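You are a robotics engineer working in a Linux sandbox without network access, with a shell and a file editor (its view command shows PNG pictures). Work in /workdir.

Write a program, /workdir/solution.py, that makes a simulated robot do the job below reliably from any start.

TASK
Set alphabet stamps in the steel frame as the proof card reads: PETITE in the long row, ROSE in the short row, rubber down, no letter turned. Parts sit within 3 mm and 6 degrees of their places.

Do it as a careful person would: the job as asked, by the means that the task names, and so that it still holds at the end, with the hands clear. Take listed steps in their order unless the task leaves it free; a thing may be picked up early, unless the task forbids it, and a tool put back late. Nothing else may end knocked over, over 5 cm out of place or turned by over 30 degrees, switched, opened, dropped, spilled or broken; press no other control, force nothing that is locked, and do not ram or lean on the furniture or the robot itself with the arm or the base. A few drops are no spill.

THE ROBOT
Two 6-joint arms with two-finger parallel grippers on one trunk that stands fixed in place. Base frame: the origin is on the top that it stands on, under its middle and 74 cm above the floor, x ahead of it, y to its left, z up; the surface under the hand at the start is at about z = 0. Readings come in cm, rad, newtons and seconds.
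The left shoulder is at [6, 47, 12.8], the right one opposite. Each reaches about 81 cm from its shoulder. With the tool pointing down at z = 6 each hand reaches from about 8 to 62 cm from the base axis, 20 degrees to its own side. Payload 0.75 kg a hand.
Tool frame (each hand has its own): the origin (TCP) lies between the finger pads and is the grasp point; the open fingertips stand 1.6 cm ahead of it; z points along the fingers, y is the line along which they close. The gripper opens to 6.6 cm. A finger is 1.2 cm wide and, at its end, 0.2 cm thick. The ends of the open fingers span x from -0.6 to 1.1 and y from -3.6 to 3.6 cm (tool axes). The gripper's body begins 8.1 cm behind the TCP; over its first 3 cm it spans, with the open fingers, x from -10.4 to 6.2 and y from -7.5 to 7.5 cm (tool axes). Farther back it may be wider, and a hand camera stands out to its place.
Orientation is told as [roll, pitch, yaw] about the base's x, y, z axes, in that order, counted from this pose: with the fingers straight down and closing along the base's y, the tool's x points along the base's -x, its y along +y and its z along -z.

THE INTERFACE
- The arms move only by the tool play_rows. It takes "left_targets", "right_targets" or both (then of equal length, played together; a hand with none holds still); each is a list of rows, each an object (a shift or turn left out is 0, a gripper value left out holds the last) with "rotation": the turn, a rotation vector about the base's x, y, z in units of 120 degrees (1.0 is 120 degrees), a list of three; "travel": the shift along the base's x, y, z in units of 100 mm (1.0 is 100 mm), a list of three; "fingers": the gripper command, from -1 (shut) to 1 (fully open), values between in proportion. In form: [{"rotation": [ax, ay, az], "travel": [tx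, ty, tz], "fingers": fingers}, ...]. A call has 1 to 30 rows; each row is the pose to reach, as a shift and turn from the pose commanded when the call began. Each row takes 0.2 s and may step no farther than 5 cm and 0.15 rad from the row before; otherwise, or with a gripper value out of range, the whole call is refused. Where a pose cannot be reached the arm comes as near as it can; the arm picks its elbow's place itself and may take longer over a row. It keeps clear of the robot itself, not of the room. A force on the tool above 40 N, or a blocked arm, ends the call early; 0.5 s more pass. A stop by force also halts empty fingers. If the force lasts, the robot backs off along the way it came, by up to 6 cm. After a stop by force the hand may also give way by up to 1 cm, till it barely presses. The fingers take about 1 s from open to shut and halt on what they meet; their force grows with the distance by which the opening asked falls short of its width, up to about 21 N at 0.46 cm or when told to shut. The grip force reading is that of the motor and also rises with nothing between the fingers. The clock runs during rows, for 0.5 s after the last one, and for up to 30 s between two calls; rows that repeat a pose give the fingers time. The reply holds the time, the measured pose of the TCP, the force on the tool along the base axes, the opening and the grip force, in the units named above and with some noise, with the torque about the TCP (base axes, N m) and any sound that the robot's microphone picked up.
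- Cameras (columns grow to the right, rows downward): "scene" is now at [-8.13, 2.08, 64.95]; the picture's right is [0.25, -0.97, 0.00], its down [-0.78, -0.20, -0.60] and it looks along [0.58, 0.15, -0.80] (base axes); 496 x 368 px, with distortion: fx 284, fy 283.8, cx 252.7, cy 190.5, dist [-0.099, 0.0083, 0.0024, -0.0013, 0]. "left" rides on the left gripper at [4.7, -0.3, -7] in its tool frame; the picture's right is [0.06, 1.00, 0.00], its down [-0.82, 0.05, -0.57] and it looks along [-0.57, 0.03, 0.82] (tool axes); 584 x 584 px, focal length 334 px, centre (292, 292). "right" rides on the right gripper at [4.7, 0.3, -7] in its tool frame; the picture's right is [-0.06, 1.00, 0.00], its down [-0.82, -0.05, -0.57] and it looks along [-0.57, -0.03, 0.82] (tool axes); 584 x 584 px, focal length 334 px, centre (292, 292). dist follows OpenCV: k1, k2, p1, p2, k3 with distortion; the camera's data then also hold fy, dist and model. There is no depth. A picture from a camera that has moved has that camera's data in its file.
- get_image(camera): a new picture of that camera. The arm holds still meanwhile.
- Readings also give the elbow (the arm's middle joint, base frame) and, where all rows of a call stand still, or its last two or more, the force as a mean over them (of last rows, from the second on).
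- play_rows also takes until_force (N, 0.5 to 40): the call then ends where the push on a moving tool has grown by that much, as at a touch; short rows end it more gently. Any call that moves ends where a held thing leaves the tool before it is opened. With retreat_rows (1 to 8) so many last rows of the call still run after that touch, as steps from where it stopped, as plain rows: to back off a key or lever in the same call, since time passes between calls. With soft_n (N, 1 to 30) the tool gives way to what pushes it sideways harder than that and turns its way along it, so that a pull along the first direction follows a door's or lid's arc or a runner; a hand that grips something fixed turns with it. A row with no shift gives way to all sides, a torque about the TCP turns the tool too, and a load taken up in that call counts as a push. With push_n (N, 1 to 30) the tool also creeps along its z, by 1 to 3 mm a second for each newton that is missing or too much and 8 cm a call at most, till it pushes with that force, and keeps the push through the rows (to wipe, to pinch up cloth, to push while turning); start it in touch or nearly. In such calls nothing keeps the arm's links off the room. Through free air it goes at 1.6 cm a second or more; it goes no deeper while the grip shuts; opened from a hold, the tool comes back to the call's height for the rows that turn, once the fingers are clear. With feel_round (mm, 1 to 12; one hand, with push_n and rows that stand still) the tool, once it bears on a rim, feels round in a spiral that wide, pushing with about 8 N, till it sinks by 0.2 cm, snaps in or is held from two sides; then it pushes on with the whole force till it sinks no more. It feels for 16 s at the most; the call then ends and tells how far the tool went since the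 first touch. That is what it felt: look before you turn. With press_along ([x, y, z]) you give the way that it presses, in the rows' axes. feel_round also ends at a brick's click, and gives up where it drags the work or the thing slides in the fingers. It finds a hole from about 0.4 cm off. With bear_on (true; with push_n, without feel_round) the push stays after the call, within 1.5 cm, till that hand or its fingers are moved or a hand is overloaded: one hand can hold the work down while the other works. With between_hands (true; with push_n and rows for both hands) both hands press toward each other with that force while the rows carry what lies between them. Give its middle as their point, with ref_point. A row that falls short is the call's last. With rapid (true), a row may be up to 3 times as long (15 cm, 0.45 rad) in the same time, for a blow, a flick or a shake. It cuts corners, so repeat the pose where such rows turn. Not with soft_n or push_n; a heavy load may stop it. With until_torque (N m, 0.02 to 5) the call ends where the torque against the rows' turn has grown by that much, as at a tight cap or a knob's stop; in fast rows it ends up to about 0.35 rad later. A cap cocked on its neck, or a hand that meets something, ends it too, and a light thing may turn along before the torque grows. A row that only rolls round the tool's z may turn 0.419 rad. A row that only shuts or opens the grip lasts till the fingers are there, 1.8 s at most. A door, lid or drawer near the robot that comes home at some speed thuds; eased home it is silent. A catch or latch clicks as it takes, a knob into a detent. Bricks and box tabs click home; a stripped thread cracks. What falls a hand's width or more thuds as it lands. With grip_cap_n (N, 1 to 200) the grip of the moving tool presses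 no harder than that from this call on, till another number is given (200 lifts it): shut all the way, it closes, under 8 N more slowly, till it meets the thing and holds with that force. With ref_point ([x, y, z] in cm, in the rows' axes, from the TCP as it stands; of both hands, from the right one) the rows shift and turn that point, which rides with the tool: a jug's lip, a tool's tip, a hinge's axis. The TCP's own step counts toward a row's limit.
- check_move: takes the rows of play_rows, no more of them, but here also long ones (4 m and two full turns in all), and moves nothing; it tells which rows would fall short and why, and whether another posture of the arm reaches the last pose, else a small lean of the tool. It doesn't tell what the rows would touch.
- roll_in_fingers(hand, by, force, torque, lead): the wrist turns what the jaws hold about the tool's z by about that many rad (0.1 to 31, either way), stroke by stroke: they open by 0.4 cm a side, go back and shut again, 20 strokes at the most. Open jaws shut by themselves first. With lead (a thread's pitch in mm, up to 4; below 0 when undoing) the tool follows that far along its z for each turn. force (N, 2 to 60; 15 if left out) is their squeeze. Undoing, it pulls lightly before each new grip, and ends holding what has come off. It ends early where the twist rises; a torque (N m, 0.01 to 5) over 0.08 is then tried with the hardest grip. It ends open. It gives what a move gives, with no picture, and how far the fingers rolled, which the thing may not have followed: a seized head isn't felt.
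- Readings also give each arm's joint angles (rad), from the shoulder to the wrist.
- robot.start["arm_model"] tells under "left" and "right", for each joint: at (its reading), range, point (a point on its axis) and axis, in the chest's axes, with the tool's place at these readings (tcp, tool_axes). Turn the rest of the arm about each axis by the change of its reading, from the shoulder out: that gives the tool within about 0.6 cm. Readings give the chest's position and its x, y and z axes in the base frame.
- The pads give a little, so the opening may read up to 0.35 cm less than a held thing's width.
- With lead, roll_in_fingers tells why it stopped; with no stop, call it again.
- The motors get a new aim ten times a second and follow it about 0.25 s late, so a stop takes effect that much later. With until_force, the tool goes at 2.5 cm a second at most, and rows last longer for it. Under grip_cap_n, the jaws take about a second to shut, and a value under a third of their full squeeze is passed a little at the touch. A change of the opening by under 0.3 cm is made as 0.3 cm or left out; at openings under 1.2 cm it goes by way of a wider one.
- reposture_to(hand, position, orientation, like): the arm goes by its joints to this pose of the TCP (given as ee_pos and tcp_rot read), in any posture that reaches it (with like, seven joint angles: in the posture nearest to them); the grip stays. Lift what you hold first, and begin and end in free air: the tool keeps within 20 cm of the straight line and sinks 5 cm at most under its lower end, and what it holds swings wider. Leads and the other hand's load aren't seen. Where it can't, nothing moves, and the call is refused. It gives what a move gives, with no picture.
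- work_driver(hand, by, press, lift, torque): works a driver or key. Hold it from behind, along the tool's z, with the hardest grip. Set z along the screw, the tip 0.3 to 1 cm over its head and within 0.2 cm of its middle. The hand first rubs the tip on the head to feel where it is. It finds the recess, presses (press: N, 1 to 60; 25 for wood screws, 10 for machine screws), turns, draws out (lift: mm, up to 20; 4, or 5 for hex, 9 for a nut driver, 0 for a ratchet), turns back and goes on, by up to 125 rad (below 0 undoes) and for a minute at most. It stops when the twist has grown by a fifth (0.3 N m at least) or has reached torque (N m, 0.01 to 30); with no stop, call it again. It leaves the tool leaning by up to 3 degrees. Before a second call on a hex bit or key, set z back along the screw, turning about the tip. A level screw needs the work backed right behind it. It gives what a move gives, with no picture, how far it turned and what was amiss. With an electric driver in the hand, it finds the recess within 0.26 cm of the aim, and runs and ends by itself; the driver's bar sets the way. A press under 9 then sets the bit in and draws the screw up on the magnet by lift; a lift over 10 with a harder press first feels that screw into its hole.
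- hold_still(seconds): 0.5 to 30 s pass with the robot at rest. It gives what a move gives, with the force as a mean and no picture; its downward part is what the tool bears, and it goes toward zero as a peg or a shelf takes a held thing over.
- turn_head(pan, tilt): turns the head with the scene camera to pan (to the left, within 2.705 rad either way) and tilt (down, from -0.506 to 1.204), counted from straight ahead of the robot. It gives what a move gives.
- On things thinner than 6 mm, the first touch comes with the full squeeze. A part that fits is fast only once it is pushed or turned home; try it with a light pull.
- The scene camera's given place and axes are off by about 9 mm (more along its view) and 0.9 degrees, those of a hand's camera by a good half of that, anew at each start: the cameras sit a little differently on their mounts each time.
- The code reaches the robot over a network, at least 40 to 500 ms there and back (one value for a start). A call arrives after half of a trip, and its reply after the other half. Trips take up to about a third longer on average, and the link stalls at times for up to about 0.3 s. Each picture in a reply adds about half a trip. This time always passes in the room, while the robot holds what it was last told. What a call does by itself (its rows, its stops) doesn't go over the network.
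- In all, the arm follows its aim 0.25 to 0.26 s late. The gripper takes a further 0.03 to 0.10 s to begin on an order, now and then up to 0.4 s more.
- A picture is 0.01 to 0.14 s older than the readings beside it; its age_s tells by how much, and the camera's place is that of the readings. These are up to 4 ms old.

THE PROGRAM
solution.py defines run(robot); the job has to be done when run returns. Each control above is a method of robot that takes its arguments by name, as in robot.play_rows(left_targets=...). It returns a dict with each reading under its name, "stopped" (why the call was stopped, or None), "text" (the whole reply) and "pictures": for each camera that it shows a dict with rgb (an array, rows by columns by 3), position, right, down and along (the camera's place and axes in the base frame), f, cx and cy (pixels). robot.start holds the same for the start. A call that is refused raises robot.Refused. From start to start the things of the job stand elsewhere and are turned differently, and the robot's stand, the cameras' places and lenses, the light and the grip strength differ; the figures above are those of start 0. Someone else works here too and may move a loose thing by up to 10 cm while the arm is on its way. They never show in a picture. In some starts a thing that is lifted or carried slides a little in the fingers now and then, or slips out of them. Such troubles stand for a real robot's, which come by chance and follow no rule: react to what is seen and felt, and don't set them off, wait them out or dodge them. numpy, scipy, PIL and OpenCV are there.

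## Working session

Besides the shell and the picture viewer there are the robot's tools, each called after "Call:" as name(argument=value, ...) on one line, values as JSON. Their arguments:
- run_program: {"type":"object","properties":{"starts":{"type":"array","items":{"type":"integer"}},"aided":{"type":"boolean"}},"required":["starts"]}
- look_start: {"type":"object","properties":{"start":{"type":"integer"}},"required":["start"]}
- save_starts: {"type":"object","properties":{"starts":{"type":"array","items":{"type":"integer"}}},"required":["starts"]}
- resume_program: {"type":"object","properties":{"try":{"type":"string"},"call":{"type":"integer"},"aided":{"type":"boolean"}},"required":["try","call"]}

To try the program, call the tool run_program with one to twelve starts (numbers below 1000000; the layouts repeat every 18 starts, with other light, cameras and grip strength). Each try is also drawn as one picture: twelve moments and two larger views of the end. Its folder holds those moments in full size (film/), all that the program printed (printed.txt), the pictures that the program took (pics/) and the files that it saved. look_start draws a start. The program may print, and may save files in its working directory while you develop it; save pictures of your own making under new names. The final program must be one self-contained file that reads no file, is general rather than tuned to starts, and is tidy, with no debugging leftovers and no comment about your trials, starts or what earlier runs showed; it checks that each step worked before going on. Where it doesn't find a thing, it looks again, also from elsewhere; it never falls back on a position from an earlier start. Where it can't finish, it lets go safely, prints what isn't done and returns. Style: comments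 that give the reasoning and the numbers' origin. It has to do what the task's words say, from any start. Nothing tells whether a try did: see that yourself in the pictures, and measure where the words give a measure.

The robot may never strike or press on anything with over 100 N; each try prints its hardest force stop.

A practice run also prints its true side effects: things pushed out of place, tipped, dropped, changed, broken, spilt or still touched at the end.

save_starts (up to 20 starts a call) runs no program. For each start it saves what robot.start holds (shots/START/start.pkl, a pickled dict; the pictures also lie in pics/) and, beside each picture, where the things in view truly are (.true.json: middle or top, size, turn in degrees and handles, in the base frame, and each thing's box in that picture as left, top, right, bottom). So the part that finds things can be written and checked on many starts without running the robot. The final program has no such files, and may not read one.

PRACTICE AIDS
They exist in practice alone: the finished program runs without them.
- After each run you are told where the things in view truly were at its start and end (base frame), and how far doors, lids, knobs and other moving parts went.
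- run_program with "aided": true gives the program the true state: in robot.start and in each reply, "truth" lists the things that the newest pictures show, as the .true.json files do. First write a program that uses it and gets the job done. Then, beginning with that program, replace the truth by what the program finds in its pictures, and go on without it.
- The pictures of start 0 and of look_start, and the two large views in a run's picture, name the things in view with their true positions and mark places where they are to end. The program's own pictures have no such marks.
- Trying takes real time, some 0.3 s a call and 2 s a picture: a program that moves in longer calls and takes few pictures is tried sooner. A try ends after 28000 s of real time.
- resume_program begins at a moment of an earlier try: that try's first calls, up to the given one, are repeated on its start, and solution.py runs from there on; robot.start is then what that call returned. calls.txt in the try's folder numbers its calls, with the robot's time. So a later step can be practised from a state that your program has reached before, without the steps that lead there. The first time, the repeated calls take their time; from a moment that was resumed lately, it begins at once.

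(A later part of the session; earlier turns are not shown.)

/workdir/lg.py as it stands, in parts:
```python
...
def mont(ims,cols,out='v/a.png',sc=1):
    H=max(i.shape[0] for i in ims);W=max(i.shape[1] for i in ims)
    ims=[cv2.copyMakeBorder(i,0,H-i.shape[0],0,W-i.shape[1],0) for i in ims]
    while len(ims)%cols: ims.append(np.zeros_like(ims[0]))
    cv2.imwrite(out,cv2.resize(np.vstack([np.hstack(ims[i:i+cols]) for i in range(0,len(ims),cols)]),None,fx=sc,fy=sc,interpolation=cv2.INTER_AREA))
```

View /workdir/runs/024_start192/film.png

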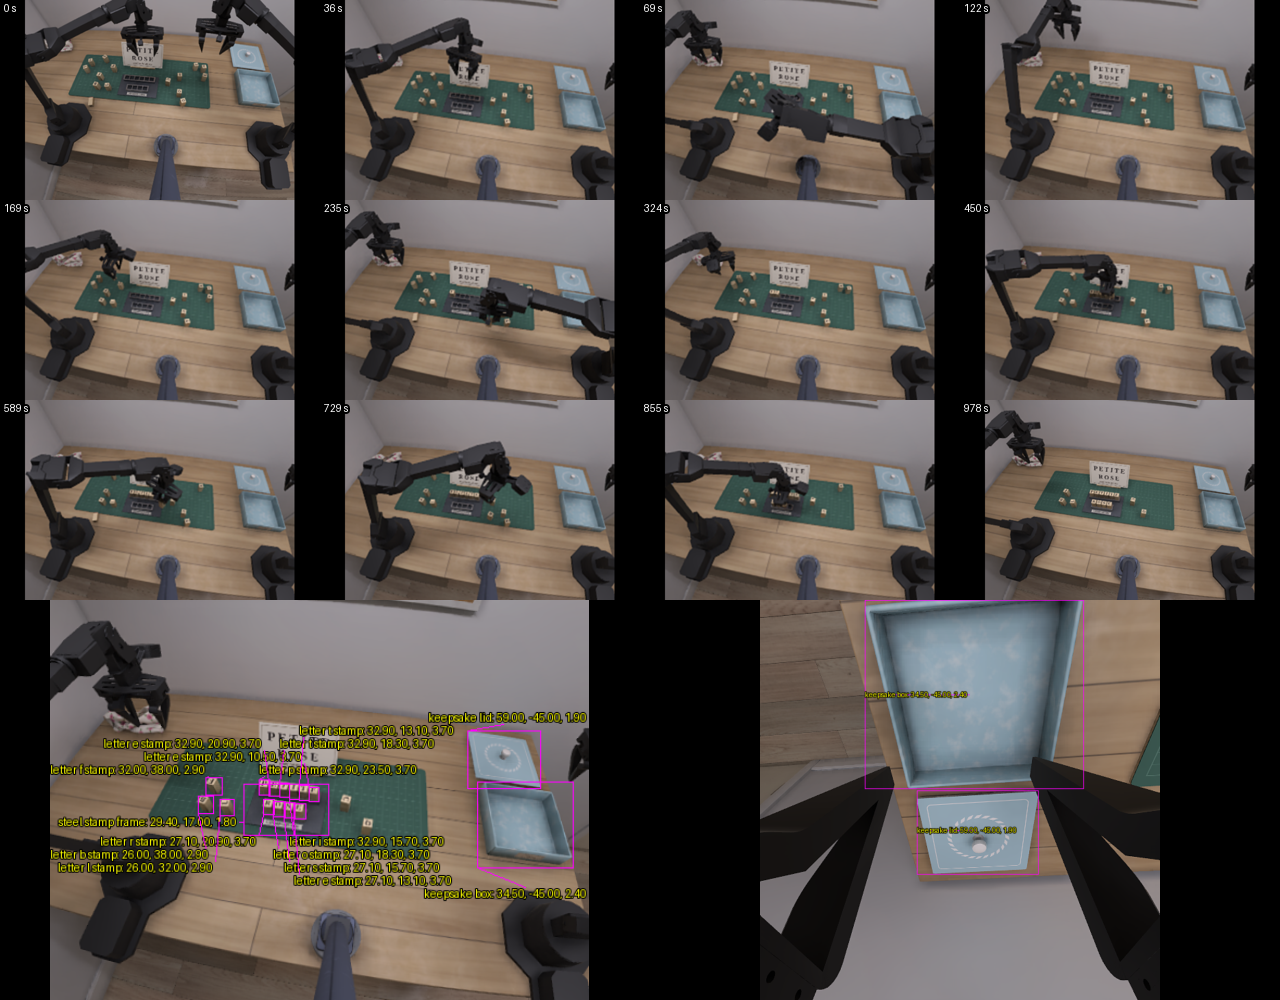

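Call:
run_program(starts=[5400,5401,5402,5403,5404,5405,5406,5407,5408])

```text
start 5400: the program ran to its end; ended at 481 s after 499 calls; force stops 0; side effects: none; picture: runs/025_start5400/film.png
truly, at the start (base frame, cm): steel stamp frame middle [29.4, 22.0, 1.8], turned -90.0 degrees; letter p stamp middle [42.9, 41.3, 2.9], turned -107.0 degrees; letter e stamp middle [43.1, -8.0, 2.9], turned 86.0 degrees; letter t stamp middle [30.3, 55.0, 2.9], turned -168.0 degrees; letter i stamp middle [47.4, 4.4, 2.9], turned -68.0 degrees; letter t stamp middle [30.6, 34.6, 2.9], turned -176.0 degrees; letter e stamp middle [32.4, -7.8, 2.9], turned 56.0 degrees; letter r stamp middle [23.2, 50.3, 2.9], turned -65.0 degrees; letter o stamp middle [21.0, 0.7, 2.9], turned 151.0 degrees; letter s stamp middle [36.0, 43.5, 2.9], turned -122.0 degrees; letter e stamp middle [37.1, -17.8, 1.1], turned 84.0 degrees; letter q stamp middle [26.0, 1.0, 2.9], turned 89.0 degrees; letter c stamp middle [32.0, 7.0, 2.9], turned 170.0 degrees; green craft board middle [35.0, 22.0, 0.3], turned -90.0 degrees; proof card middle [45.1, 22.0, 6.8], turned -90.0 degrees; letter l stamp middle [26.0, 37.0, 2.9], turned 7.0 degrees
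truly, at the end (base frame, cm): steel stamp frame middle [29.4, 22.0, 1.8], turned -90.0 degrees; letter p stamp middle [32.9, 28.5, 3.7], turned -90.0 degrees; letter e stamp middle [32.9, 15.5, 3.7], turned -90.0 degrees; letter t stamp middle [32.9, 23.3, 3.7], turned -90.0 degrees; letter i stamp middle [32.9, 20.7, 3.7], turned -90.0 degrees; letter t stamp middle [32.9, 18.1, 3.7], turned -90.0 degrees; letter e stamp middle [32.9, 25.9, 3.7], turned -90.0 degrees; letter r stamp middle [27.1, 25.9, 3.7], turned -90.0 degrees; letter o stamp middle [27.1, 23.3, 3.7], turned -90.0 degrees; letter s stamp middle [27.1, 20.7, 3.7], turned -90.0 degrees; letter e stamp middle [27.1, 18.1, 3.7], turned -90.0 degrees; letter f stamp middle [32.0, 43.0, 2.9], turned 84.0 degrees; letter b stamp middle [26.0, 43.0, 2.9], turned 81.0 degrees; keepsake box middle [34.5, -40.0, 2.4], turned -90.0 degrees; letter l stamp middle [26.0, 37.0, 2.9], turned 7.0 degrees; green craft board middle [35.0, 22.0, 0.3], turned -90.0 degrees
PETITE and ROSE are set.

start 5401: the program ran to its end; ended at 752 s after 571 calls; force stops 0; side effects: none; picture: runs/025_start5401/film.png
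truly, at the start (base frame, cm): steel stamp frame middle [29.4, -3.0, 1.8], turned -90.0 degrees; letter p stamp middle [38.0, 12.0, 2.9], turned 90.0 degrees; letter e stamp middle [47.2, -25.5, 2.9], turned 123.0 degrees; letter t stamp middle [40.8, 26.6, 2.9], turned 28.0 degrees; letter i stamp middle [43.4, -16.8, 2.9], turned 165.0 degrees; letter t stamp middle [20.6, 12.2, 2.9], turned -37.0 degrees; letter e stamp middle [37.5, -25.0, 2.9], turned 64.0 degrees; letter r stamp middle [18.0, 33.4, 2.3], turned 77.0 degrees; letter o stamp middle [16.2, -26.9, 2.3], turned 73.0 degrees; letter s stamp middle [45.1, 14.8, 2.9], turned -51.0 degrees; letter e stamp middle [21.5, -21.6, 2.9], turned -9.0 degrees; letter q stamp middle [26.0, -24.0, 2.9], turned 89.0 degrees; napkin middle [54.9, 58.5, 2.5], its own corners [[57.9, 67.7, 0.2], [52.7, 61.9, 1.0], [56.8, 46.8, 0.0], [61.9, 49.4, 4.8]], 18% lying open; letter c stamp middle [32.0, -18.0, 2.9], turned 170.0 degrees; letter f stamp middle [32.0, 18.0, 2.9], turned 84.0 degrees; keepsake box middle [34.5, -65.0, 2.4], turned -90.0 degrees
truly, at the end (base frame, cm): steel stamp frame middle [29.4, -3.0, 1.8], turned -90.0 degrees; letter p stamp middle [32.9, 3.5, 3.7], turned -90.0 degrees; letter e stamp middle [32.9, -9.5, 3.7], turned -90.0 degrees; letter t stamp middle [32.9, -6.9, 3.7], turned -90.0 degrees; letter i stamp middle [32.9, -4.3, 3.7], turned -90.0 degrees; letter t stamp middle [32.9, -1.7, 3.7], turned -90.0 degrees; letter e stamp middle [32.9, 0.9, 3.7], turned -90.0 degrees; letter r stamp middle [27.1, 0.9, 3.7], turned -90.0 degrees; letter o stamp middle [27.1, -1.7, 3.7], turned -90.0 degrees; letter s stamp middle [27.1, -4.3, 3.7], turned -90.0 degrees; letter e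 stamp middle [27.1, -6.9, 3.7], turned -90.0 degrees; keepsake box middle [34.5, -65.0, 2.4], turned -90.0 degrees; letter q stamp middle [26.0, -24.0, 2.9], turned 89.0 degrees; napkin middle [54.9, 58.5, 2.5], its own corners [[57.9, 67.7, 0.2], [52.7, 61.9, 1.0], [56.8, 46.8, 0.0], [61.9, 49.4, 4.8]], 18% lying open; letter f stamp middle [32.0, 18.0, 2.9], turned 84.0 degrees; letter c stamp middle [32.0, -18.0, 2.9], turned 170.0 degrees
Setback: the stamp has moved in the fingers.
Setback: the stamp has moved in the fingers.
Setback: the arm may not go there.
PETITE and ROSE are set.

start 5402: the program ran to its end; ended at 652 s after 513 calls; force stops 0; side effects: none; picture: runs/025_start5402/film.png
truly, at the start (base frame, cm): steel stamp frame middle [29.4, 17.4, 1.8], turned -91.0 degrees; letter p stamp middle [47.8, 31.0, 2.9], turned -83.0 degrees; letter e stamp middle [38.2, -16.1, 2.9], turned 157.0 degrees; letter t stamp middle [42.8, 43.6, 2.9], turned 87.0 degrees; letter i stamp middle [44.9, -3.3, 2.9], turned 41.0 degrees; letter t stamp middle [34.0, 53.8, 2.9], turned 93.0 degrees; letter e stamp middle [44.5, -13.0, 2.9], turned -3.0 degrees; letter r stamp middle [22.0, 45.3, 2.9], turned 18.0 degrees; letter o stamp middle [13.4, -7.9, 2.3], turned -18.0 degrees; letter s stamp middle [38.3, 38.3, 2.9], turned -91.0 degrees; letter e stamp middle [39.9, -5.1, 2.9], turned 66.0 degrees; letter q stamp middle [25.6, -3.5, 2.9], turned 88.0 degrees; letter c stamp middle [31.7, 2.4, 2.9], turned 169.0 degrees; green craft board middle [35.0, 17.4, 0.3], turned -91.0 degrees; proof card middle [45.1, 17.2, 6.8], turned -91.0 degrees; letter l stamp middle [26.2, 32.5, 2.9], turned 6.0 degrees
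truly, at the end (base frame, cm): steel stamp frame middle [29.4, 17.4, 1.8], turned -91.0 degrees; letter p stamp middle [33.0, 23.8, 3.7], turned -91.0 degrees; letter e stamp middle [32.7, 10.9, 3.7], turned -91.0 degrees; letter t stamp middle [32.8, 13.5, 3.7], turned -91.0 degrees; letter i stamp middle [32.8, 16.1, 3.7], turned -91.0 degrees; letter t stamp middle [32.9, 18.7, 3.7], turned -91.0 degrees; letter e stamp middle [27.0, 13.5, 3.7], turned -91.0 degrees; letter r stamp middle [27.2, 21.4, 3.7], turned -91.0 degrees; letter o stamp middle [27.1, 18.8, 3.7], turned -91.0 degrees; letter s stamp middle [27.0, 16.2, 3.7], turned -91.0 degrees; letter e stamp middle [33.0, 21.2, 3.7], turned -91.0 degrees; keepsake box middle [34.5, -45.0, 2.4], turned -90.0 degrees; letter f stamp middle [32.3, 38.4, 2.9], turned 83.0 degrees; letter b stamp middle [26.3, 38.5, 2.9], turned 80.0 degrees; letter l stamp middle [26.2, 32.5, 2.9], turned 6.0 degrees; keepsake lid middle [59.0, -45.0, 1.9], turned -90.0 degrees
PETITE and ROSE are set.

start 5403: the program ran to its end; ended at 594 s after 511 calls; force stops 0; side effects: none; picture: runs/025_start5403/film.png
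truly, at the start (base frame, cm): steel stamp frame middle [29.4, 12.0, 1.8], turned -90.0 degrees; letter p stamp middle [35.9, 31.0, 2.9], turned -62.0 degrees; letter e stamp middle [17.8, 21.8, 1.1], turned -64.0 degrees; letter t stamp middle [42.9, 42.2, 2.9], turned -114.0 degrees; letter i stamp middle [43.5, -5.1, 2.9], turned -108.0 degrees; letter t stamp middle [46.8, 36.9, 2.9], turned -162.0 degrees; letter e stamp middle [42.2, -10.8, 2.9], turned -47.0 degrees; letter r stamp middle [23.4, 43.6, 2.9], turned -100.0 degrees; letter o stamp middle [16.7, -15.9, 1.1], turned 74.0 degrees; letter s stamp middle [43.5, 27.5, 2.9], turned 84.0 degrees; letter e stamp middle [31.4, -15.4, 2.9], turned 114.0 degrees; green craft board middle [35.0, 12.0, 0.3], turned -90.0 degrees; proof card middle [45.1, 12.0, 6.8], turned -90.0 degrees; letter l stamp middle [26.0, 27.0, 2.9], turned 7.0 degrees; letter q stamp middle [26.0, -9.0, 2.9], turned 89.0 degrees; letter c stamp middle [32.0, -3.0, 2.9], turned 170.0 degrees
truly, at the end (base frame, cm): steel stamp frame middle [29.4, 12.0, 1.8], turned -90.0 degrees; letter p stamp middle [32.9, 18.5, 3.7], turned -90.0 degrees; letter e stamp middle [27.1, 8.1, 3.7], turned -90.0 degrees; letter t stamp middle [32.9, 8.1, 3.7], turned -90.0 degrees; letter i stamp middle [32.9, 10.7, 3.7], turned -89.0 degrees; letter t stamp middle [32.9, 13.3, 3.7], turned -90.0 degrees; letter e stamp middle [32.9, 5.5, 3.7], turned -90.0 degrees; letter r stamp middle [27.1, 15.9, 3.7], turned -89.0 degrees; letter o stamp middle [27.1, 13.3, 3.7], turned -90.0 degrees; letter s stamp middle [27.1, 10.7, 3.7], turned -90.0 degrees; letter e stamp middle [32.9, 15.9, 3.7], turned -90.0 degrees; keepsake box middle [34.5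, -50.0, 2.4], turned -90.0 degrees; letter f stamp middle [32.0, 33.0, 2.9], turned 84.0 degrees; letter b stamp middle [26.0, 33.0, 2.9], turned 81.0 degrees; letter l stamp middle [26.0, 27.0, 2.9], turned 7.0 degrees; keepsake lid middle [59.0, -50.0, 1.9], turned -90.0 degrees
PETITE and ROSE are set.

start 5404: the program ran to its end; ended at 508 s after 504 calls; force stops 0; side effects: none; picture: runs/025_start5404/film.png
truly, at the start (base frame, cm): steel stamp frame middle [29.4, 22.0, 1.8], turned -90.0 degrees; letter p stamp middle [40.5, 42.1, 2.9], turned 43.0 degrees; letter e stamp middle [33.4, -12.6, 2.9], turned 125.0 degrees; letter t stamp middle [42.4, 56.7, 2.9], turned -145.0 degrees; letter i stamp middle [45.5, 8.1, 2.9], turned 39.0 degrees; letter t stamp middle [46.8, 44.9, 2.9], turned -167.0 degrees; letter e stamp middle [26.9, 7.1, 2.9], turned -146.0 degrees; letter r stamp middle [28.3, 55.3, 2.9], turned 168.0 degrees; letter o stamp middle [23.5, -8.9, 2.9], turned 89.0 degrees; letter s stamp middle [47.2, 38.6, 2.9], turned 140.0 degrees; letter e stamp middle [39.8, -1.9, 2.9], turned -137.0 degrees; letter q stamp middle [26.0, 1.0, 2.9], turned 89.0 degrees; letter c stamp middle [32.0, 7.0, 2.9], turned 170.0 degrees; green craft board middle [35.0, 22.0, 0.3], turned -90.0 degrees; proof card middle [45.1, 22.0, 6.8], turned -90.0 degrees; letter l stamp middle [26.0, 37.0, 2.9], turned 7.0 degrees
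truly, at the end (base frame, cm): steel stamp frame middle [29.4, 22.0, 1.8], turned -90.0 degrees; letter p stamp middle [32.9, 28.5, 3.7], turned -90.0 degrees; letter e stamp middle [32.9, 15.5, 3.7], turned -90.0 degrees; letter t stamp middle [32.9, 18.1, 3.7], turned -90.0 degrees; letter i stamp middle [32.9, 20.7, 3.7], turned -90.0 degrees; letter t stamp middle [32.9, 23.3, 3.7], turned -90.0 degrees; letter e stamp middle [32.9, 25.9, 3.7], turned -90.0 degrees; letter r stamp middle [27.1, 25.9, 3.7], turned -90.0 degrees; letter o stamp middle [27.1, 23.3, 3.7], turned -91.0 degrees; letter s stamp middle [27.1, 20.7, 3.7], turned -90.0 degrees; letter e stamp middle [27.1, 18.1, 3.7], turned -89.0 degrees; letter f stamp middle [32.0, 43.0, 2.9], turned 84.0 degrees; letter b stamp middle [26.0, 43.0, 2.9], turned 81.0 degrees; keepsake box middle [34.5, -40.0, 2.4], turned -90.0 degrees; letter l stamp middle [26.0, 37.0, 2.9], turned 7.0 degrees; proof card middle [45.1, 22.0, 6.8], turned -90.0 degrees
PETITE and ROSE are set.

start 5405: the program ran to its end; ended at 591 s after 502 calls; force stops 0; side effects: none; picture: runs/025_start5405/film.png
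truly, at the start (base frame, cm): steel stamp frame middle [28.5, 13.4, 1.8], turned -89.0 degrees; letter p stamp middle [39.2, 27.9, 2.9], turned -119.0 degrees; letter e stamp middle [35.1, -15.0, 2.9], turned 57.0 degrees; letter t stamp middle [31.2, 44.0, 2.9], turned -82.0 degrees; letter i stamp middle [43.8, -3.6, 2.9], turned 158.0 degrees; letter t stamp middle [45.9, 44.1, 2.9], turned -25.0 degrees; letter e stamp middle [39.0, -19.1, 2.9], turned 12.0 degrees; letter r stamp middle [25.5, 48.7, 2.9], turned -42.0 degrees; letter o stamp middle [16.4, -15.2, 1.1], turned 159.0 degrees; letter s stamp middle [37.3, 19.7, 2.9], turned 9.0 degrees; letter e stamp middle [33.6, -22.2, 2.9], turned 37.0 degrees; proof card middle [44.2, 13.7, 6.8], turned -89.0 degrees; letter c stamp middle [31.4, -1.5, 2.9], turned 171.0 degrees; green craft board middle [34.1, 13.5, 0.3], turned -89.0 degrees; letter q stamp middle [25.6, -7.6, 2.9], turned 90.0 degrees; letter l stamp middle [24.8, 28.4, 2.9], turned 8.0 degrees
truly, at the end (base frame, cm): steel stamp frame middle [28.5, 13.4, 1.8], turned -89.0 degrees; letter p stamp middle [31.9, 20.0, 3.7], turned -89.0 degrees; letter e stamp middle [32.0, 17.4, 3.7], turned -89.0 degrees; letter t stamp middle [32.0, 14.8, 3.7], turned -89.0 degrees; letter i stamp middle [32.1, 12.2, 3.7], turned -89.0 degrees; letter t stamp middle [32.1, 9.6, 3.7], turned -89.0 degrees; letter e stamp middle [32.2, 7.0, 3.7], turned -89.0 degrees; letter r stamp middle [26.2, 17.2, 3.7], turned -89.0 degrees; letter o stamp middle [26.2, 14.7, 3.7], turned -89.0 degrees; letter s stamp middle [26.3, 12.1, 3.7], turned -89.0 degrees; letter e stamp middle [26.4, 9.4, 3.7], turned -89.0 degrees; keepsake box middle [34.5, -50.0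, 2.4], turned -90.0 degrees; letter f stamp middle [30.7, 34.5, 2.9], turned 85.0 degrees; letter b stamp middle [24.7, 34.4, 2.9], turned 82.0 degrees; letter l stamp middle [24.8, 28.4, 2.9], turned 8.0 degrees; keepsake lid middle [59.0, -50.0, 1.9], turned -90.0 degrees
Setback: the planned grasp no longer fits.
PETITE and ROSE are set.

start 5406: the program ran to its end; ended at 554 s after 522 calls; force stops 0; side effects: none; picture: runs/025_start5406/film.png
truly, at the start (base frame, cm): steel stamp frame middle [28.3, 22.8, 1.8], turned -91.0 degrees; letter p stamp middle [36.6, 3.6, 2.9], turned 132.0 degrees; letter e stamp middle [32.4, -16.3, 2.3], turned -5.0 degrees; letter t stamp middle [45.8, 47.5, 2.9], turned 17.0 degrees; letter i stamp middle [41.0, 8.6, 2.9], turned -147.0 degrees; letter t stamp middle [36.7, 63.8, 1.1], turned 179.0 degrees; letter e stamp middle [33.6, -7.0, 2.9], turned 116.0 degrees; letter r stamp middle [19.9, 47.1, 2.9], turned -135.0 degrees; letter o stamp middle [22.4, -12.8, 2.9], turned 107.0 degrees; letter s stamp middle [44.4, 41.5, 2.9], turned 121.0 degrees; letter e stamp middle [20.4, 2.1, 2.9], turned 17.0 degrees; letter c stamp middle [30.8, 7.8, 2.9], turned 169.0 degrees; green craft board middle [33.9, 22.8, 0.3], turned -91.0 degrees; proof card middle [44.0, 22.7, 6.8], turned -91.0 degrees; letter q stamp middle [24.7, 1.9, 2.9], turned 89.0 degrees; letter l stamp middle [25.1, 37.9, 2.9], turned 7.0 degrees
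truly, at the end (base frame, cm): steel stamp frame middle [28.3, 22.8, 1.8], turned -91.0 degrees; letter p stamp middle [31.9, 29.3, 3.7], turned -91.0 degrees; letter e stamp middle [26.0, 19.0, 3.7], turned -90.0 degrees; letter t stamp middle [31.9, 24.1, 3.7], turned -90.0 degrees; letter i stamp middle [31.9, 21.5, 3.7], turned -90.0 degrees; letter t stamp middle [31.8, 18.9, 3.7], turned -91.0 degrees; letter e stamp middle [31.8, 16.3, 3.7], turned -91.0 degrees; letter r stamp middle [26.1, 26.8, 3.7], turned -91.0 degrees; letter o stamp middle [26.1, 24.1, 3.7], turned -90.0 degrees; letter s stamp middle [26.1, 21.6, 3.7], turned -91.0 degrees; letter e stamp middle [31.9, 26.7, 3.7], turned -91.0 degrees; letter f stamp middle [31.1, 43.8, 2.9], turned 83.0 degrees; letter b stamp middle [25.1, 43.9, 2.9], turned 81.0 degrees; keepsake box middle [34.5, -40.0, 2.4], turned -90.0 degrees; letter l stamp middle [25.1, 37.9, 2.9], turned 7.0 degrees; proof card middle [44.0, 22.7, 6.8], turned -91.0 degrees
Setback: the planned place no longer fits.
PETITE and ROSE are set.

start 5407: the program ran to its end; ended at 612 s after 537 calls; force stops 0; side effects: none; picture: runs/025_start5407/film.png
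truly, at the start (base frame, cm): steel stamp frame middle [29.4, 17.0, 1.8], turned -90.0 degrees; letter p stamp middle [36.4, 38.6, 2.9], turned 176.0 degrees; letter e stamp middle [46.3, -7.1, 2.9], turned 133.0 degrees; letter t stamp middle [17.7, 36.4, 1.1], turned 115.0 degrees; letter i stamp middle [38.7, -0.5, 2.9], turned 15.0 degrees; letter t stamp middle [36.5, 43.4, 2.9], turned 91.0 degrees; letter e stamp middle [31.5, -12.2, 2.9], turned 124.0 degrees; letter r stamp middle [28.3, 48.9, 2.9], turned 118.0 degrees; letter o stamp middle [16.5, -7.7, 2.3], turned -132.0 degrees; letter s stamp middle [46.7, 35.8, 2.9], turned -126.0 degrees; letter e stamp middle [34.2, -7.8, 2.9], turned 180.0 degrees; letter q stamp middle [26.0, -4.0, 2.9], turned 89.0 degrees; green craft board middle [35.0, 17.0, 0.3], turned -90.0 degrees; proof card middle [45.1, 17.0, 6.8], turned -90.0 degrees; letter c stamp middle [32.0, 2.0, 2.9], turned 170.0 degrees; letter l stamp middle [26.0, 32.0, 2.9], turned 7.0 degrees
truly, at the end (base frame, cm): steel stamp frame middle [29.4, 17.0, 1.8], turned -90.0 degrees; letter p stamp middle [32.9, 23.5, 3.7], turned -90.0 degrees; letter e stamp middle [32.9, 20.9, 3.7], turned -90.0 degrees; letter t stamp middle [32.9, 13.1, 3.7], turned -90.0 degrees; letter i stamp middle [32.9, 15.7, 3.7], turned -90.0 degrees; letter t stamp middle [32.9, 18.3, 3.7], turned -90.0 degrees; letter e stamp middle [27.1, 13.1, 3.7], turned -90.0 degrees; letter r stamp middle [27.1, 20.9, 3.7], turned -90.0 degrees; letter o stamp middle [27.1, 18.3, 3.7], turned -90.0 degrees; letter s stamp middle [27.1, 15.7, 3.7], turned -90.0 degrees; letter e stamp middle [32.9, 10.5, 3.7], turned -90.0 degrees; keepsake box middle [34.5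, -45.0, 2.4], turned -90.0 degrees; letter f stamp middle [32.0, 38.0, 2.9], turned 84.0 degrees; letter b stamp middle [26.0, 38.0, 2.9], turned 81.0 degrees; letter l stamp middle [26.0, 32.0, 2.9], turned 7.0 degrees; keepsake lid middle [59.0, -45.0, 1.9], turned -90.0 degrees
Setback: the stamp has moved in the fingers.
PETITE and ROSE are set.

start 5408: the program ran to its end; ended at 476 s after 458 calls; force stops 0; side effects: none; picture: runs/025_start5408/film.png
truly, at the start (base frame, cm): steel stamp frame middle [29.4, 7.0, 1.8], turned -90.0 degrees; letter p stamp middle [37.3, 21.4, 2.9], turned 14.0 degrees; letter e stamp middle [37.3, -27.5, 2.9], turned -63.0 degrees; letter t stamp middle [45.0, 36.7, 2.9], turned -136.0 degrees; letter i stamp middle [40.9, -14.0, 2.9], turned 28.0 degrees; letter t stamp middle [32.5, 34.8, 2.9], turned -109.0 degrees; letter e stamp middle [34.2, -18.0, 2.9], turned -101.0 degrees; letter r stamp middle [26.7, 39.3, 2.9], turned 95.0 degrees; letter o stamp middle [15.2, -21.7, 2.3], turned -169.0 degrees; letter s stamp middle [46.1, 27.7, 2.9], turned 16.0 degrees; letter e stamp middle [27.0, -6.9, 2.9], turned -170.0 degrees; letter c stamp middle [32.0, -8.0, 2.9], turned 170.0 degrees; green craft board middle [35.0, 7.0, 0.3], turned -90.0 degrees; letter q stamp middle [26.0, -14.0, 2.9], turned 89.0 degrees; proof card middle [45.1, 7.0, 6.8], turned -90.0 degrees; keepsake box middle [34.5, -55.0, 2.4], turned -90.0 degrees
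truly, at the end (base frame, cm): steel stamp frame middle [29.4, 7.0, 1.8], turned -90.0 degrees; letter p stamp middle [32.9, 13.5, 3.7], turned -90.0 degrees; letter e stamp middle [32.9, 10.9, 3.7], turned -90.0 degrees; letter t stamp middle [32.9, 8.3, 3.7], turned -90.0 degrees; letter i stamp middle [32.9, 5.7, 3.7], turned -90.0 degrees; letter t stamp middle [32.9, 3.1, 3.7], turned -90.0 degrees; letter e stamp middle [27.1, 3.1, 3.7], turned -90.0 degrees; letter r stamp middle [27.1, 10.9, 3.7], turned -90.0 degrees; letter o stamp middle [27.1, 8.3, 3.7], turned -90.0 degrees; letter s stamp middle [27.1, 5.7, 3.7], turned -90.0 degrees; letter e stamp middle [32.9, 0.5, 3.7], turned -90.0 degrees; keepsake box middle [34.5, -55.0, 2.4], turned -90.0 degrees; letter f stamp middle [32.0, 28.0, 2.9], turned 84.0 degrees; letter b stamp middle [26.0, 28.0, 2.9], turned 81.0 degrees; letter l stamp middle [26.0, 22.0, 2.9], turned 7.0 degrees; keepsake lid middle [59.0, -55.0, 1.9], turned -90.0 degrees
PETITE and ROSE are set.
```

```bash
cd /workdir && cp solution.py keep/solution_025.py
```

```text
(no output)
```

Call:
run_program(starts=[5409,5410,5411,5412,5413,5414,5415,5416,5417])

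```text
start 5409: the program ran to its end; ended at 625 s after 468 calls; force stops 0; side effects: none; picture: runs/026_start5409/film.png
truly, at the start (base frame, cm): steel stamp frame middle [29.4, 7.0, 1.8], turned -90.0 degrees; letter p stamp middle [46.8, 23.8, 2.9], turned 75.0 degrees; letter e stamp middle [20.9, 20.4, 2.9], turned 46.0 degrees; letter t stamp middle [40.8, 36.7, 2.9], turned -116.0 degrees; letter i stamp middle [44.9, -11.4, 2.9], turned 137.0 degrees; letter t stamp middle [45.6, 32.0, 2.9], turned 81.0 degrees; letter e stamp middle [30.9, -18.3, 2.9], turned 82.0 degrees; letter r stamp middle [25.2, 37.5, 2.9], turned -155.0 degrees; letter o stamp middle [7.7, -16.0, 2.3], turned 41.0 degrees; letter s stamp middle [40.9, 24.4, 2.9], turned 95.0 degrees; letter e stamp middle [45.0, -17.1, 2.9], turned -140.0 degrees; green craft board middle [35.0, 7.0, 0.3], turned -90.0 degrees; proof card middle [45.1, 7.0, 6.8], turned -90.0 degrees; letter l stamp middle [26.0, 22.0, 2.9], turned 7.0 degrees; letter q stamp middle [26.0, -14.0, 2.9], turned 89.0 degrees; letter c stamp middle [32.0, -8.0, 2.9], turned 170.0 degrees
truly, at the end (base frame, cm): steel stamp frame middle [29.4, 7.0, 1.8], turned -90.0 degrees; letter p stamp middle [32.9, 13.5, 3.7], turned -90.0 degrees; letter e stamp middle [32.9, 10.9, 3.7], turned -90.0 degrees; letter t stamp middle [32.9, 8.3, 3.7], turned -90.0 degrees; letter i stamp middle [32.9, 5.7, 3.7], turned -90.0 degrees; letter t stamp middle [32.9, 3.1, 3.7], turned -90.0 degrees; letter e stamp middle [32.9, 0.5, 3.7], turned -90.0 degrees; letter r stamp middle [27.1, 10.9, 3.7], turned -90.0 degrees; letter o stamp middle [27.1, 8.3, 3.7], turned -90.0 degrees; letter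 s stamp middle [27.1, 5.7, 3.7], turned -90.0 degrees; letter e stamp middle [27.1, 3.1, 3.7], turned -90.0 degrees; keepsake box middle [34.5, -55.0, 2.4], turned -90.0 degrees; letter f stamp middle [32.0, 28.0, 2.9], turned 84.0 degrees; letter b stamp middle [26.0, 28.0, 2.9], turned 81.0 degrees; letter l stamp middle [26.0, 22.0, 2.9], turned 7.0 degrees; keepsake lid middle [59.0, -55.0, 1.9], turned -90.0 degrees
PETITE and ROSE are set.

start 5410: the program ran to its end; ended at 664 s after 492 calls; force stops 0; side effects: none; picture: runs/026_start5410/film.png
truly, at the start (base frame, cm): steel stamp frame middle [29.4, 7.0, 1.8], turned -90.0 degrees; letter p stamp middle [39.1, 21.8, 2.9], turned 90.0 degrees; letter e stamp middle [16.0, -11.4, 1.1], turned -125.0 degrees; letter t stamp middle [30.9, 35.6, 2.9], turned 148.0 degrees; letter i stamp middle [41.3, -12.8, 2.9], turned 52.0 degrees; letter t stamp middle [32.3, 40.0, 2.9], turned -40.0 degrees; letter e stamp middle [43.0, -20.0, 2.9], turned 47.0 degrees; letter r stamp middle [14.6, 31.2, 2.3], turned 169.0 degrees; letter o stamp middle [8.2, -14.2, 2.3], turned 74.0 degrees; letter s stamp middle [43.1, 27.8, 2.9], turned -20.0 degrees; letter e stamp middle [34.3, -22.3, 2.9], turned -135.0 degrees; letter c stamp middle [32.0, -8.0, 2.9], turned 170.0 degrees; green craft board middle [35.0, 7.0, 0.3], turned -90.0 degrees; keepsake box middle [34.5, -55.0, 2.4], turned -90.0 degrees; proof card middle [45.1, 7.0, 6.8], turned -90.0 degrees; letter q stamp middle [26.0, -14.0, 2.9], turned 89.0 degrees
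truly, at the end (base frame, cm): steel stamp frame middle [29.4, 7.0, 1.8], turned -90.0 degrees; letter p stamp middle [32.9, 13.5, 3.7], turned -90.0 degrees; letter e stamp middle [27.1, 3.1, 3.7], turned -90.0 degrees; letter t stamp middle [32.9, 3.1, 3.7], turned -90.0 degrees; letter i stamp middle [32.9, 5.7, 3.7], turned -90.0 degrees; letter t stamp middle [32.9, 8.3, 3.7], turned -90.0 degrees; letter e stamp middle [32.9, 0.5, 3.7], turned -89.0 degrees; letter r stamp middle [27.1, 10.9, 3.7], turned -90.0 degrees; letter o stamp middle [27.1, 8.3, 3.7], turned -90.0 degrees; letter s stamp middle [27.1, 5.7, 3.7], turned -90.0 degrees; letter e stamp middle [32.9, 10.9, 3.7], turned -90.0 degrees; keepsake box middle [34.5, -55.0, 2.4], turned -90.0 degrees; letter f stamp middle [32.0, 28.0, 2.9], turned 84.0 degrees; letter b stamp middle [26.0, 28.0, 2.9], turned 81.0 degrees; letter l stamp middle [26.0, 22.0, 2.9], turned 7.0 degrees; keepsake lid middle [59.0, -55.0, 1.9], turned -90.0 degrees
PETITE and ROSE are set.

start 5411: the program ran to its end; ended at 551 s after 507 calls; force stops 0; side effects: none; picture: runs/026_start5411/film.png
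truly, at the start (base frame, cm): steel stamp frame middle [29.4, 17.0, 1.8], turned -90.0 degrees; letter p stamp middle [41.0, 30.9, 2.9], turned -159.0 degrees; letter e stamp middle [37.2, -19.7, 2.9], turned -179.0 degrees; letter t stamp middle [42.4, 47.7, 2.9], turned 157.0 degrees; letter i stamp middle [39.0, -2.3, 2.9], turned 76.0 degrees; letter t stamp middle [29.7, 50.8, 2.9], turned -169.0 degrees; letter e stamp middle [32.7, -16.5, 2.9], turned 115.0 degrees; letter r stamp middle [23.9, 50.9, 2.9], turned -28.0 degrees; letter o stamp middle [17.4, -10.9, 1.1], turned 108.0 degrees; letter s stamp middle [44.9, 38.1, 2.9], turned 27.0 degrees; letter e stamp middle [42.3, -12.5, 2.9], turned -75.0 degrees; letter c stamp middle [32.0, 2.0, 2.9], turned 170.0 degrees; proof card middle [45.1, 17.0, 6.8], turned -90.0 degrees; green craft board middle [35.0, 17.0, 0.3], turned -90.0 degrees; letter q stamp middle [26.0, -4.0, 2.9], turned 89.0 degrees; letter l stamp middle [26.0, 32.0, 2.9], turned 7.0 degrees
truly, at the end (base frame, cm): steel stamp frame middle [29.4, 17.0, 1.8], turned -90.0 degrees; letter p stamp middle [32.9, 23.5, 3.7], turned -90.0 degrees; letter e stamp middle [32.9, 10.5, 3.7], turned -90.0 degrees; letter t stamp middle [32.9, 18.3, 3.7], turned -90.0 degrees; letter i stamp middle [32.9, 15.7, 3.7], turned -90.0 degrees; letter t stamp middle [32.9, 13.1, 3.7], turned -90.0 degrees; letter e stamp middle [32.9, 20.9, 3.7], turned -90.0 degrees; letter r stamp middle [27.1, 20.9, 3.7], turned -90.0 degrees; letter o stamp middle [27.1, 18.3, 3.7], turned -89.0 degrees; letter s stamp middle [27.1, 15.7, 3.7], turned -90.0 degrees; letter e stamp middle [27.1, 13.1, 3.7], turned -90.0 degrees; keepsake box middle [34.5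, -45.0, 2.4], turned -90.0 degrees; letter f stamp middle [32.0, 38.0, 2.9], turned 84.0 degrees; letter b stamp middle [26.0, 38.0, 2.9], turned 81.0 degrees; letter l stamp middle [26.0, 32.0, 2.9], turned 7.0 degrees; keepsake lid middle [59.0, -45.0, 1.9], turned -90.0 degrees
PETITE and ROSE are set.

start 5412: the program ran to its end; ended at 776 s after 567 calls; force stops 0; side effects: none; picture: runs/026_start5412/film.png
truly, at the start (base frame, cm): steel stamp frame middle [29.4, 17.0, 1.8], turned -90.0 degrees; letter p stamp middle [38.0, 32.0, 2.9], turned 90.0 degrees; letter e stamp middle [42.9, -16.5, 2.9], turned -79.0 degrees; letter t stamp middle [36.2, 47.5, 2.9], turned 24.0 degrees; letter i stamp middle [35.9, -3.7, 2.9], turned 96.0 degrees; letter t stamp middle [41.2, 46.3, 2.9], turned 107.0 degrees; letter e stamp middle [37.2, -16.7, 2.9], turned -8.0 degrees; letter r stamp middle [17.7, 39.2, 1.1], turned -76.0 degrees; letter o stamp middle [21.2, -6.0, 2.9], turned 109.0 degrees; letter s stamp middle [44.3, 38.7, 2.9], turned -31.0 degrees; letter e stamp middle [43.8, -12.1, 2.9], turned 13.0 degrees; letter c stamp middle [32.0, 2.0, 2.9], turned 170.0 degrees; green craft board middle [35.0, 17.0, 0.3], turned -90.0 degrees; proof card middle [45.1, 17.0, 6.8], turned -90.0 degrees; letter q stamp middle [26.0, -4.0, 2.9], turned 89.0 degrees; letter l stamp middle [26.0, 32.0, 2.9], turned 7.0 degrees
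truly, at the end (base frame, cm): steel stamp frame middle [29.4, 17.0, 1.8], turned -90.0 degrees; letter p stamp middle [32.9, 23.5, 3.7], turned -90.0 degrees; letter e stamp middle [32.9, 10.5, 3.7], turned -90.0 degrees; letter t stamp middle [32.9, 18.3, 3.7], turned -90.0 degrees; letter i stamp middle [32.9, 15.7, 3.7], turned -90.0 degrees; letter t stamp middle [32.9, 13.1, 3.7], turned -90.0 degrees; letter e stamp middle [32.9, 20.9, 3.7], turned -90.0 degrees; letter r stamp middle [27.1, 20.9, 3.7], turned -90.0 degrees; letter o stamp middle [27.1, 18.3, 3.7], turned -90.0 degrees; letter s stamp middle [27.1, 15.7, 3.7], turned -90.0 degrees; letter e stamp middle [27.1, 13.1, 3.7], turned -90.0 degrees; keepsake box middle [34.5, -45.0, 2.4], turned -90.0 degrees; letter f stamp middle [32.0, 38.0, 2.9], turned 84.0 degrees; letter b stamp middle [26.0, 38.0, 2.9], turned 81.0 degrees; letter l stamp middle [26.0, 32.0, 2.9], turned 7.0 degrees; keepsake lid middle [59.0, -45.0, 1.9], turned -90.0 degrees
PETITE and ROSE are set.

start 5413: the program ran to its end; ended at 531 s after 491 calls; force stops 0; side effects: none; picture: runs/026_start5413/film.png
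truly, at the start (base frame, cm): steel stamp frame middle [28.5, 4.3, 1.8], turned -4.0 degrees; letter p stamp middle [46.3, 27.2, 2.9], turned -1.0 degrees; letter e stamp middle [46.6, -24.9, 2.9], turned 80.0 degrees; letter t stamp middle [44.7, 32.2, 2.9], turned 57.0 degrees; letter i stamp middle [43.6, -9.1, 2.9], turned -116.0 degrees; letter t stamp middle [31.2, 41.5, 2.9], turned 7.0 degrees; letter e stamp middle [30.9, -12.2, 2.9], turned -90.0 degrees; letter r stamp middle [14.1, 31.0, 2.3], turned 27.0 degrees; letter o stamp middle [24.7, -26.1, 2.9], turned 8.0 degrees; letter s stamp middle [42.7, 25.1, 2.9], turned 78.0 degrees; letter e stamp middle [38.1, -15.0, 2.9], turned 99.0 degrees; proof card middle [45.1, 7.0, 6.8], turned -90.0 degrees; green craft board middle [35.0, 7.0, 0.3], turned -90.0 degrees; letter c stamp middle [32.0, -8.0, 2.9], turned 170.0 degrees; letter l stamp middle [26.0, 22.0, 2.9], turned 7.0 degrees; letter q stamp middle [26.0, -14.0, 2.9], turned 89.0 degrees
truly, at the end (base frame, cm): steel stamp frame middle [28.5, 4.3, 1.8], turned -4.0 degrees; letter p stamp middle [22.3, 8.3, 3.7], turned -4.0 degrees; letter e stamp middle [24.8, 8.1, 3.7], turned -4.0 degrees; letter t stamp middle [27.4, 7.9, 3.7], turned -4.0 degrees; letter i stamp middle [30.0, 7.7, 3.7], turned -4.0 degrees; letter t stamp middle [32.6, 7.5, 3.7], turned -4.0 degrees; letter e stamp middle [35.2, 7.3, 3.7], turned -4.0 degrees; letter r stamp middle [24.4, 2.2, 3.7], turned -4.0 degrees; letter o stamp middle [27.0, 2.1, 3.7], turned -4.0 degrees; letter s stamp middle [29.6, 1.9, 3.7], turned -5.0 degrees; letter e stamp middle [32.2, 1.7, 3.7], turned -4.0 degrees; keepsake box middle [34.5, -55.0, 2.4], turned -90.0 degrees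; letter f stamp middle [32.0, 28.0, 2.9], turned 84.0 degrees; letter b stamp middle [26.0, 28.0, 2.9], turned 81.0 degrees; letter l stamp middle [26.0, 22.0, 2.9], turned 7.0 degrees; keepsake lid middle [59.0, -55.0, 1.9], turned -90.0 degrees
PETITE and ROSE are set.

start 5414: the program ran to its end; ended at 668 s after 521 calls; force stops 0; side effects: none; picture: runs/026_start5414/film.png
truly, at the start (base frame, cm): steel stamp frame middle [29.4, 17.0, 1.8], turned -90.0 degrees; letter p stamp middle [40.4, 35.5, 2.9], turned -72.0 degrees; letter e stamp middle [20.7, -1.1, 2.9], turned 172.0 degrees; letter t stamp middle [30.6, 47.7, 2.9], turned 153.0 degrees; letter i stamp middle [40.0, -2.1, 2.9], turned 85.0 degrees; letter t stamp middle [45.9, 43.2, 2.9], turned -26.0 degrees; letter e stamp middle [45.5, -5.6, 2.9], turned -112.0 degrees; letter r stamp middle [20.9, 43.9, 2.9], turned -128.0 degrees; letter o stamp middle [16.6, -8.8, 1.1], turned 73.0 degrees; letter s stamp middle [46.2, 34.1, 2.9], turned 41.0 degrees; letter e stamp middle [37.7, -12.0, 2.9], turned -16.0 degrees; letter q stamp middle [26.0, -4.0, 2.9], turned 89.0 degrees; green craft board middle [35.0, 17.0, 0.3], turned -90.0 degrees; letter c stamp middle [32.0, 2.0, 2.9], turned 170.0 degrees; proof card middle [45.1, 17.0, 6.8], turned -90.0 degrees; letter l stamp middle [26.0, 32.0, 2.9], turned 7.0 degrees
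truly, at the end (base frame, cm): steel stamp frame middle [29.4, 17.0, 1.8], turned -90.0 degrees; letter p stamp middle [32.9, 23.5, 3.7], turned -90.0 degrees; letter e stamp middle [32.9, 20.9, 3.7], turned -90.0 degrees; letter t stamp middle [32.9, 18.3, 3.7], turned -90.0 degrees; letter i stamp middle [32.9, 15.7, 3.7], turned -89.0 degrees; letter t stamp middle [32.9, 13.1, 3.7], turned -89.0 degrees; letter e stamp middle [32.9, 10.5, 3.7], turned -90.0 degrees; letter r stamp middle [27.1, 20.9, 3.7], turned -90.0 degrees; letter o stamp middle [27.1, 18.3, 3.7], turned -90.0 degrees; letter s stamp middle [27.1, 15.7, 3.7], turned -90.0 degrees; letter e stamp middle [27.1, 13.1, 3.7], turned -90.0 degrees; keepsake box middle [34.5, -45.0, 2.4], turned -90.0 degrees; letter f stamp middle [32.0, 38.0, 2.9], turned 84.0 degrees; letter b stamp middle [26.0, 38.0, 2.9], turned 81.0 degrees; letter l stamp middle [26.0, 32.0, 2.9], turned 7.0 degrees; keepsake lid middle [59.0, -45.0, 1.9], turned -90.0 degrees
Setback: the stamp has moved in the fingers.
Setback: the stamp has moved in the fingers.
PETITE and ROSE are set.

start 5415: the program ran to its end; ended at 786 s after 595 calls; force stops 0; side effects: none; picture: runs/026_start5415/film.png
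truly, at the start (base frame, cm): steel stamp frame middle [29.4, 12.0, 1.8], turned -90.0 degrees; letter p stamp middle [45.7, 33.6, 2.9], turned 156.0 degrees; letter e stamp middle [46.2, -18.6, 2.9], turned 96.0 degrees; letter t stamp middle [39.9, 45.6, 2.9], turned -124.0 degrees; letter i stamp middle [39.7, -1.9, 2.9], turned 2.0 degrees; letter t stamp middle [29.2, 48.4, 2.9], turned -32.0 degrees; letter e stamp middle [38.4, -21.9, 2.9], turned -20.0 degrees; letter r stamp middle [23.5, 42.2, 2.9], turned -28.0 degrees; letter o stamp middle [17.4, -15.4, 1.1], turned 108.0 degrees; letter s stamp middle [40.3, 31.2, 2.9], turned 16.0 degrees; letter e stamp middle [26.0, -1.8, 2.9], turned -20.0 degrees; green craft board middle [35.0, 12.0, 0.3], turned -90.0 degrees; proof card middle [45.1, 12.0, 6.8], turned -90.0 degrees; letter c stamp middle [32.0, -3.0, 2.9], turned 170.0 degrees; letter q stamp middle [26.0, -9.0, 2.9], turned 89.0 degrees; letter l stamp middle [26.0, 27.0, 2.9], turned 7.0 degrees
truly, at the end (base frame, cm): steel stamp frame middle [29.4, 12.0, 1.8], turned -90.0 degrees; letter p stamp middle [33.0, 18.5, 3.7], turned -90.0 degrees; letter e stamp middle [27.2, 8.1, 3.7], turned -90.0 degrees; letter t stamp middle [32.9, 8.1, 3.7], turned -90.0 degrees; letter i stamp middle [33.0, 10.7, 3.7], turned -90.0 degrees; letter t stamp middle [33.0, 13.3, 3.7], turned -90.0 degrees; letter e stamp middle [33.0, 5.5, 3.7], turned -90.0 degrees; letter r stamp middle [27.1, 15.9, 3.7], turned -90.0 degrees; letter o stamp middle [27.1, 13.3, 3.7], turned -90.0 degrees; letter s stamp middle [27.2, 10.7, 3.7], turned -90.0 degrees; letter e stamp middle [33.0, 15.9, 3.7], turned -90.0 degrees; keepsake box middle [34.5, -50.0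, 2.4], turned -90.0 degrees; letter f stamp middle [32.0, 33.0, 2.9], turned 84.0 degrees; letter b stamp middle [26.0, 33.0, 2.9], turned 81.0 degrees; letter l stamp middle [26.0, 27.0, 2.9], turned 7.0 degrees; keepsake lid middle [59.0, -50.0, 1.9], turned -90.0 degrees
Setback: the stamp does not go in.
Setback: the stamp has moved in the fingers.
PETITE and ROSE are set.

start 5416: the program ran to its end; ended at 521 s after 507 calls; force stops 0; side effects: none; picture: runs/026_start5416/film.png
truly, at the start (base frame, cm): steel stamp frame middle [29.4, 7.0, 1.8], turned -90.0 degrees; letter p stamp middle [40.4, 24.2, 2.9], turned 107.0 degrees; letter e stamp middle [33.9, 19.9, 2.9], turned 126.0 degrees; letter t stamp middle [42.8, 32.5, 2.9], turned -123.0 degrees; letter i stamp middle [36.8, -11.2, 2.9], turned 35.0 degrees; letter t stamp middle [16.6, 23.2, 1.1], turned 93.0 degrees; letter e stamp middle [34.0, -25.8, 2.9], turned 40.0 degrees; letter r stamp middle [16.9, 37.1, 2.3], turned 59.0 degrees; letter o stamp middle [22.6, -21.6, 2.9], turned 36.0 degrees; letter s stamp middle [38.0, 28.0, 2.9], turned -90.0 degrees; letter e stamp middle [44.4, -22.3, 2.9], turned -69.0 degrees; green craft board middle [35.0, 7.0, 0.3], turned -90.0 degrees; proof card middle [45.1, 7.0, 6.8], turned -90.0 degrees; letter q stamp middle [26.0, -14.0, 2.9], turned 89.0 degrees; letter c stamp middle [32.0, -8.0, 2.9], turned 170.0 degrees; letter l stamp middle [26.0, 22.0, 2.9], turned 7.0 degrees
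truly, at the end (base frame, cm): steel stamp frame middle [29.4, 7.0, 1.8], turned -90.0 degrees; letter p stamp middle [32.9, 13.5, 3.7], turned -90.0 degrees; letter e stamp middle [32.9, 10.9, 3.7], turned -90.0 degrees; letter t stamp middle [32.9, 8.3, 3.7], turned -90.0 degrees; letter i stamp middle [32.9, 5.7, 3.7], turned -90.0 degrees; letter t stamp middle [32.9, 3.1, 3.7], turned -90.0 degrees; letter e stamp middle [27.1, 3.1, 3.7], turned -90.0 degrees; letter r stamp middle [27.1, 10.9, 3.7], turned -90.0 degrees; letter o stamp middle [27.1, 8.3, 3.7], turned -91.0 degrees; letter s stamp middle [27.1, 5.7, 3.7], turned -90.0 degrees; letter e stamp middle [32.9, 0.5, 3.7], turned -90.0 degrees; keepsake box middle [34.5, -55.0, 2.4], turned -90.0 degrees; letter f stamp middle [32.0, 28.0, 2.9], turned 84.0 degrees; letter b stamp middle [26.0, 28.0, 2.9], turned 81.0 degrees; letter l stamp middle [26.0, 22.0, 2.9], turned 7.0 degrees; keepsake lid middle [59.0, -55.0, 1.9], turned -90.0 degrees
PETITE and ROSE are set.

start 5417: the program ran to its end; ended at 429 s after 427 calls; force stops 0; side effects: none; picture: runs/026_start5417/film.png
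truly, at the start (base frame, cm): steel stamp frame middle [29.4, 17.0, 1.8], turned -90.0 degrees; letter p stamp middle [40.0, 31.8, 2.9], turned -62.0 degrees; letter e stamp middle [21.5, -3.9, 2.9], turned -149.0 degrees; letter t stamp middle [38.9, 51.6, 2.9], turned -39.0 degrees; letter i stamp middle [44.9, 1.9, 2.9], turned -176.0 degrees; letter t stamp middle [41.3, 47.4, 2.9], turned 76.0 degrees; letter e stamp middle [32.3, -2.4, 2.9], turned -28.0 degrees; letter r stamp middle [24.1, 51.8, 2.9], turned 29.0 degrees; letter o stamp middle [21.6, -11.5, 2.9], turned -138.0 degrees; letter s stamp middle [36.4, 38.4, 2.9], turned -11.0 degrees; letter e stamp middle [35.3, -16.0, 2.9], turned 9.0 degrees; green craft board middle [35.0, 17.0, 0.3], turned -90.0 degrees; proof card middle [45.1, 17.0, 6.8], turned -90.0 degrees; letter c stamp middle [32.0, 2.0, 2.9], turned 170.0 degrees; letter l stamp middle [26.0, 32.0, 2.9], turned 7.0 degrees; letter q stamp middle [26.0, -4.0, 2.9], turned 89.0 degrees
truly, at the end (base frame, cm): steel stamp frame middle [29.4, 17.0, 1.8], turned -90.0 degrees; letter p stamp middle [32.9, 23.5, 3.7], turned -90.0 degrees; letter e stamp middle [32.9, 20.9, 3.7], turned -90.0 degrees; letter t stamp middle [32.9, 18.3, 3.7], turned -90.0 degrees; letter i stamp middle [32.9, 15.7, 3.7], turned -90.0 degrees; letter t stamp middle [32.9, 13.1, 3.7], turned -90.0 degrees; letter e stamp middle [32.9, 10.5, 3.7], turned -90.0 degrees; letter r stamp middle [27.1, 20.9, 3.7], turned -90.0 degrees; letter o stamp middle [27.1, 18.3, 3.7], turned -90.0 degrees; letter s stamp middle [27.1, 15.7, 3.7], turned -90.0 degrees; letter e stamp middle [27.1, 13.1, 3.7], turned -90.0 degrees; keepsake box middle [34.5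, -45.0, 2.4], turned -90.0 degrees; letter f stamp middle [32.0, 38.0, 2.9], turned 84.0 degrees; letter b stamp middle [26.0, 38.0, 2.9], turned 81.0 degrees; letter l stamp middle [26.0, 32.0, 2.9], turned 7.0 degrees; keepsake lid middle [59.0, -45.0, 1.9], turned -90.0 degrees
Setback: the stamp has moved in the fingers.
PETITE and ROSE are set.
```

```bash
cd /workdir; cmp solution.py runs/026_start5417/solution.py && cmp solution.py runs/025_start5400/solution.py && echo same; cat runs/02[56]_*/printed.txt | sort | uniq -c; grep -l "moved in the fingers" runs/02[56]_*/printed.txt | wc -l; python3 - <<'EOF'
import glob,cv2,lg
ims=[]
for s in (5415,5413,5414):
    f=sorted(glob.glob(f'runs/026_start{s}/pics/*.png'),key=lambda f:int(f.split('/')[-1].split('_')[0]))[-1]; ims.append(cv2.imread(f))
lg.mont(ims,3,sc=0.7)
EOF
```

```text
same
     18 PETITE and ROSE are set.
      1 Setback: the arm may not go there.
      1 Setback: the planned grasp no longer fits.
      1 Setback: the planned place no longer fits.
      1 Setback: the stamp does not go in.
      7 Setback: the stamp has moved in the fingers.
5
```

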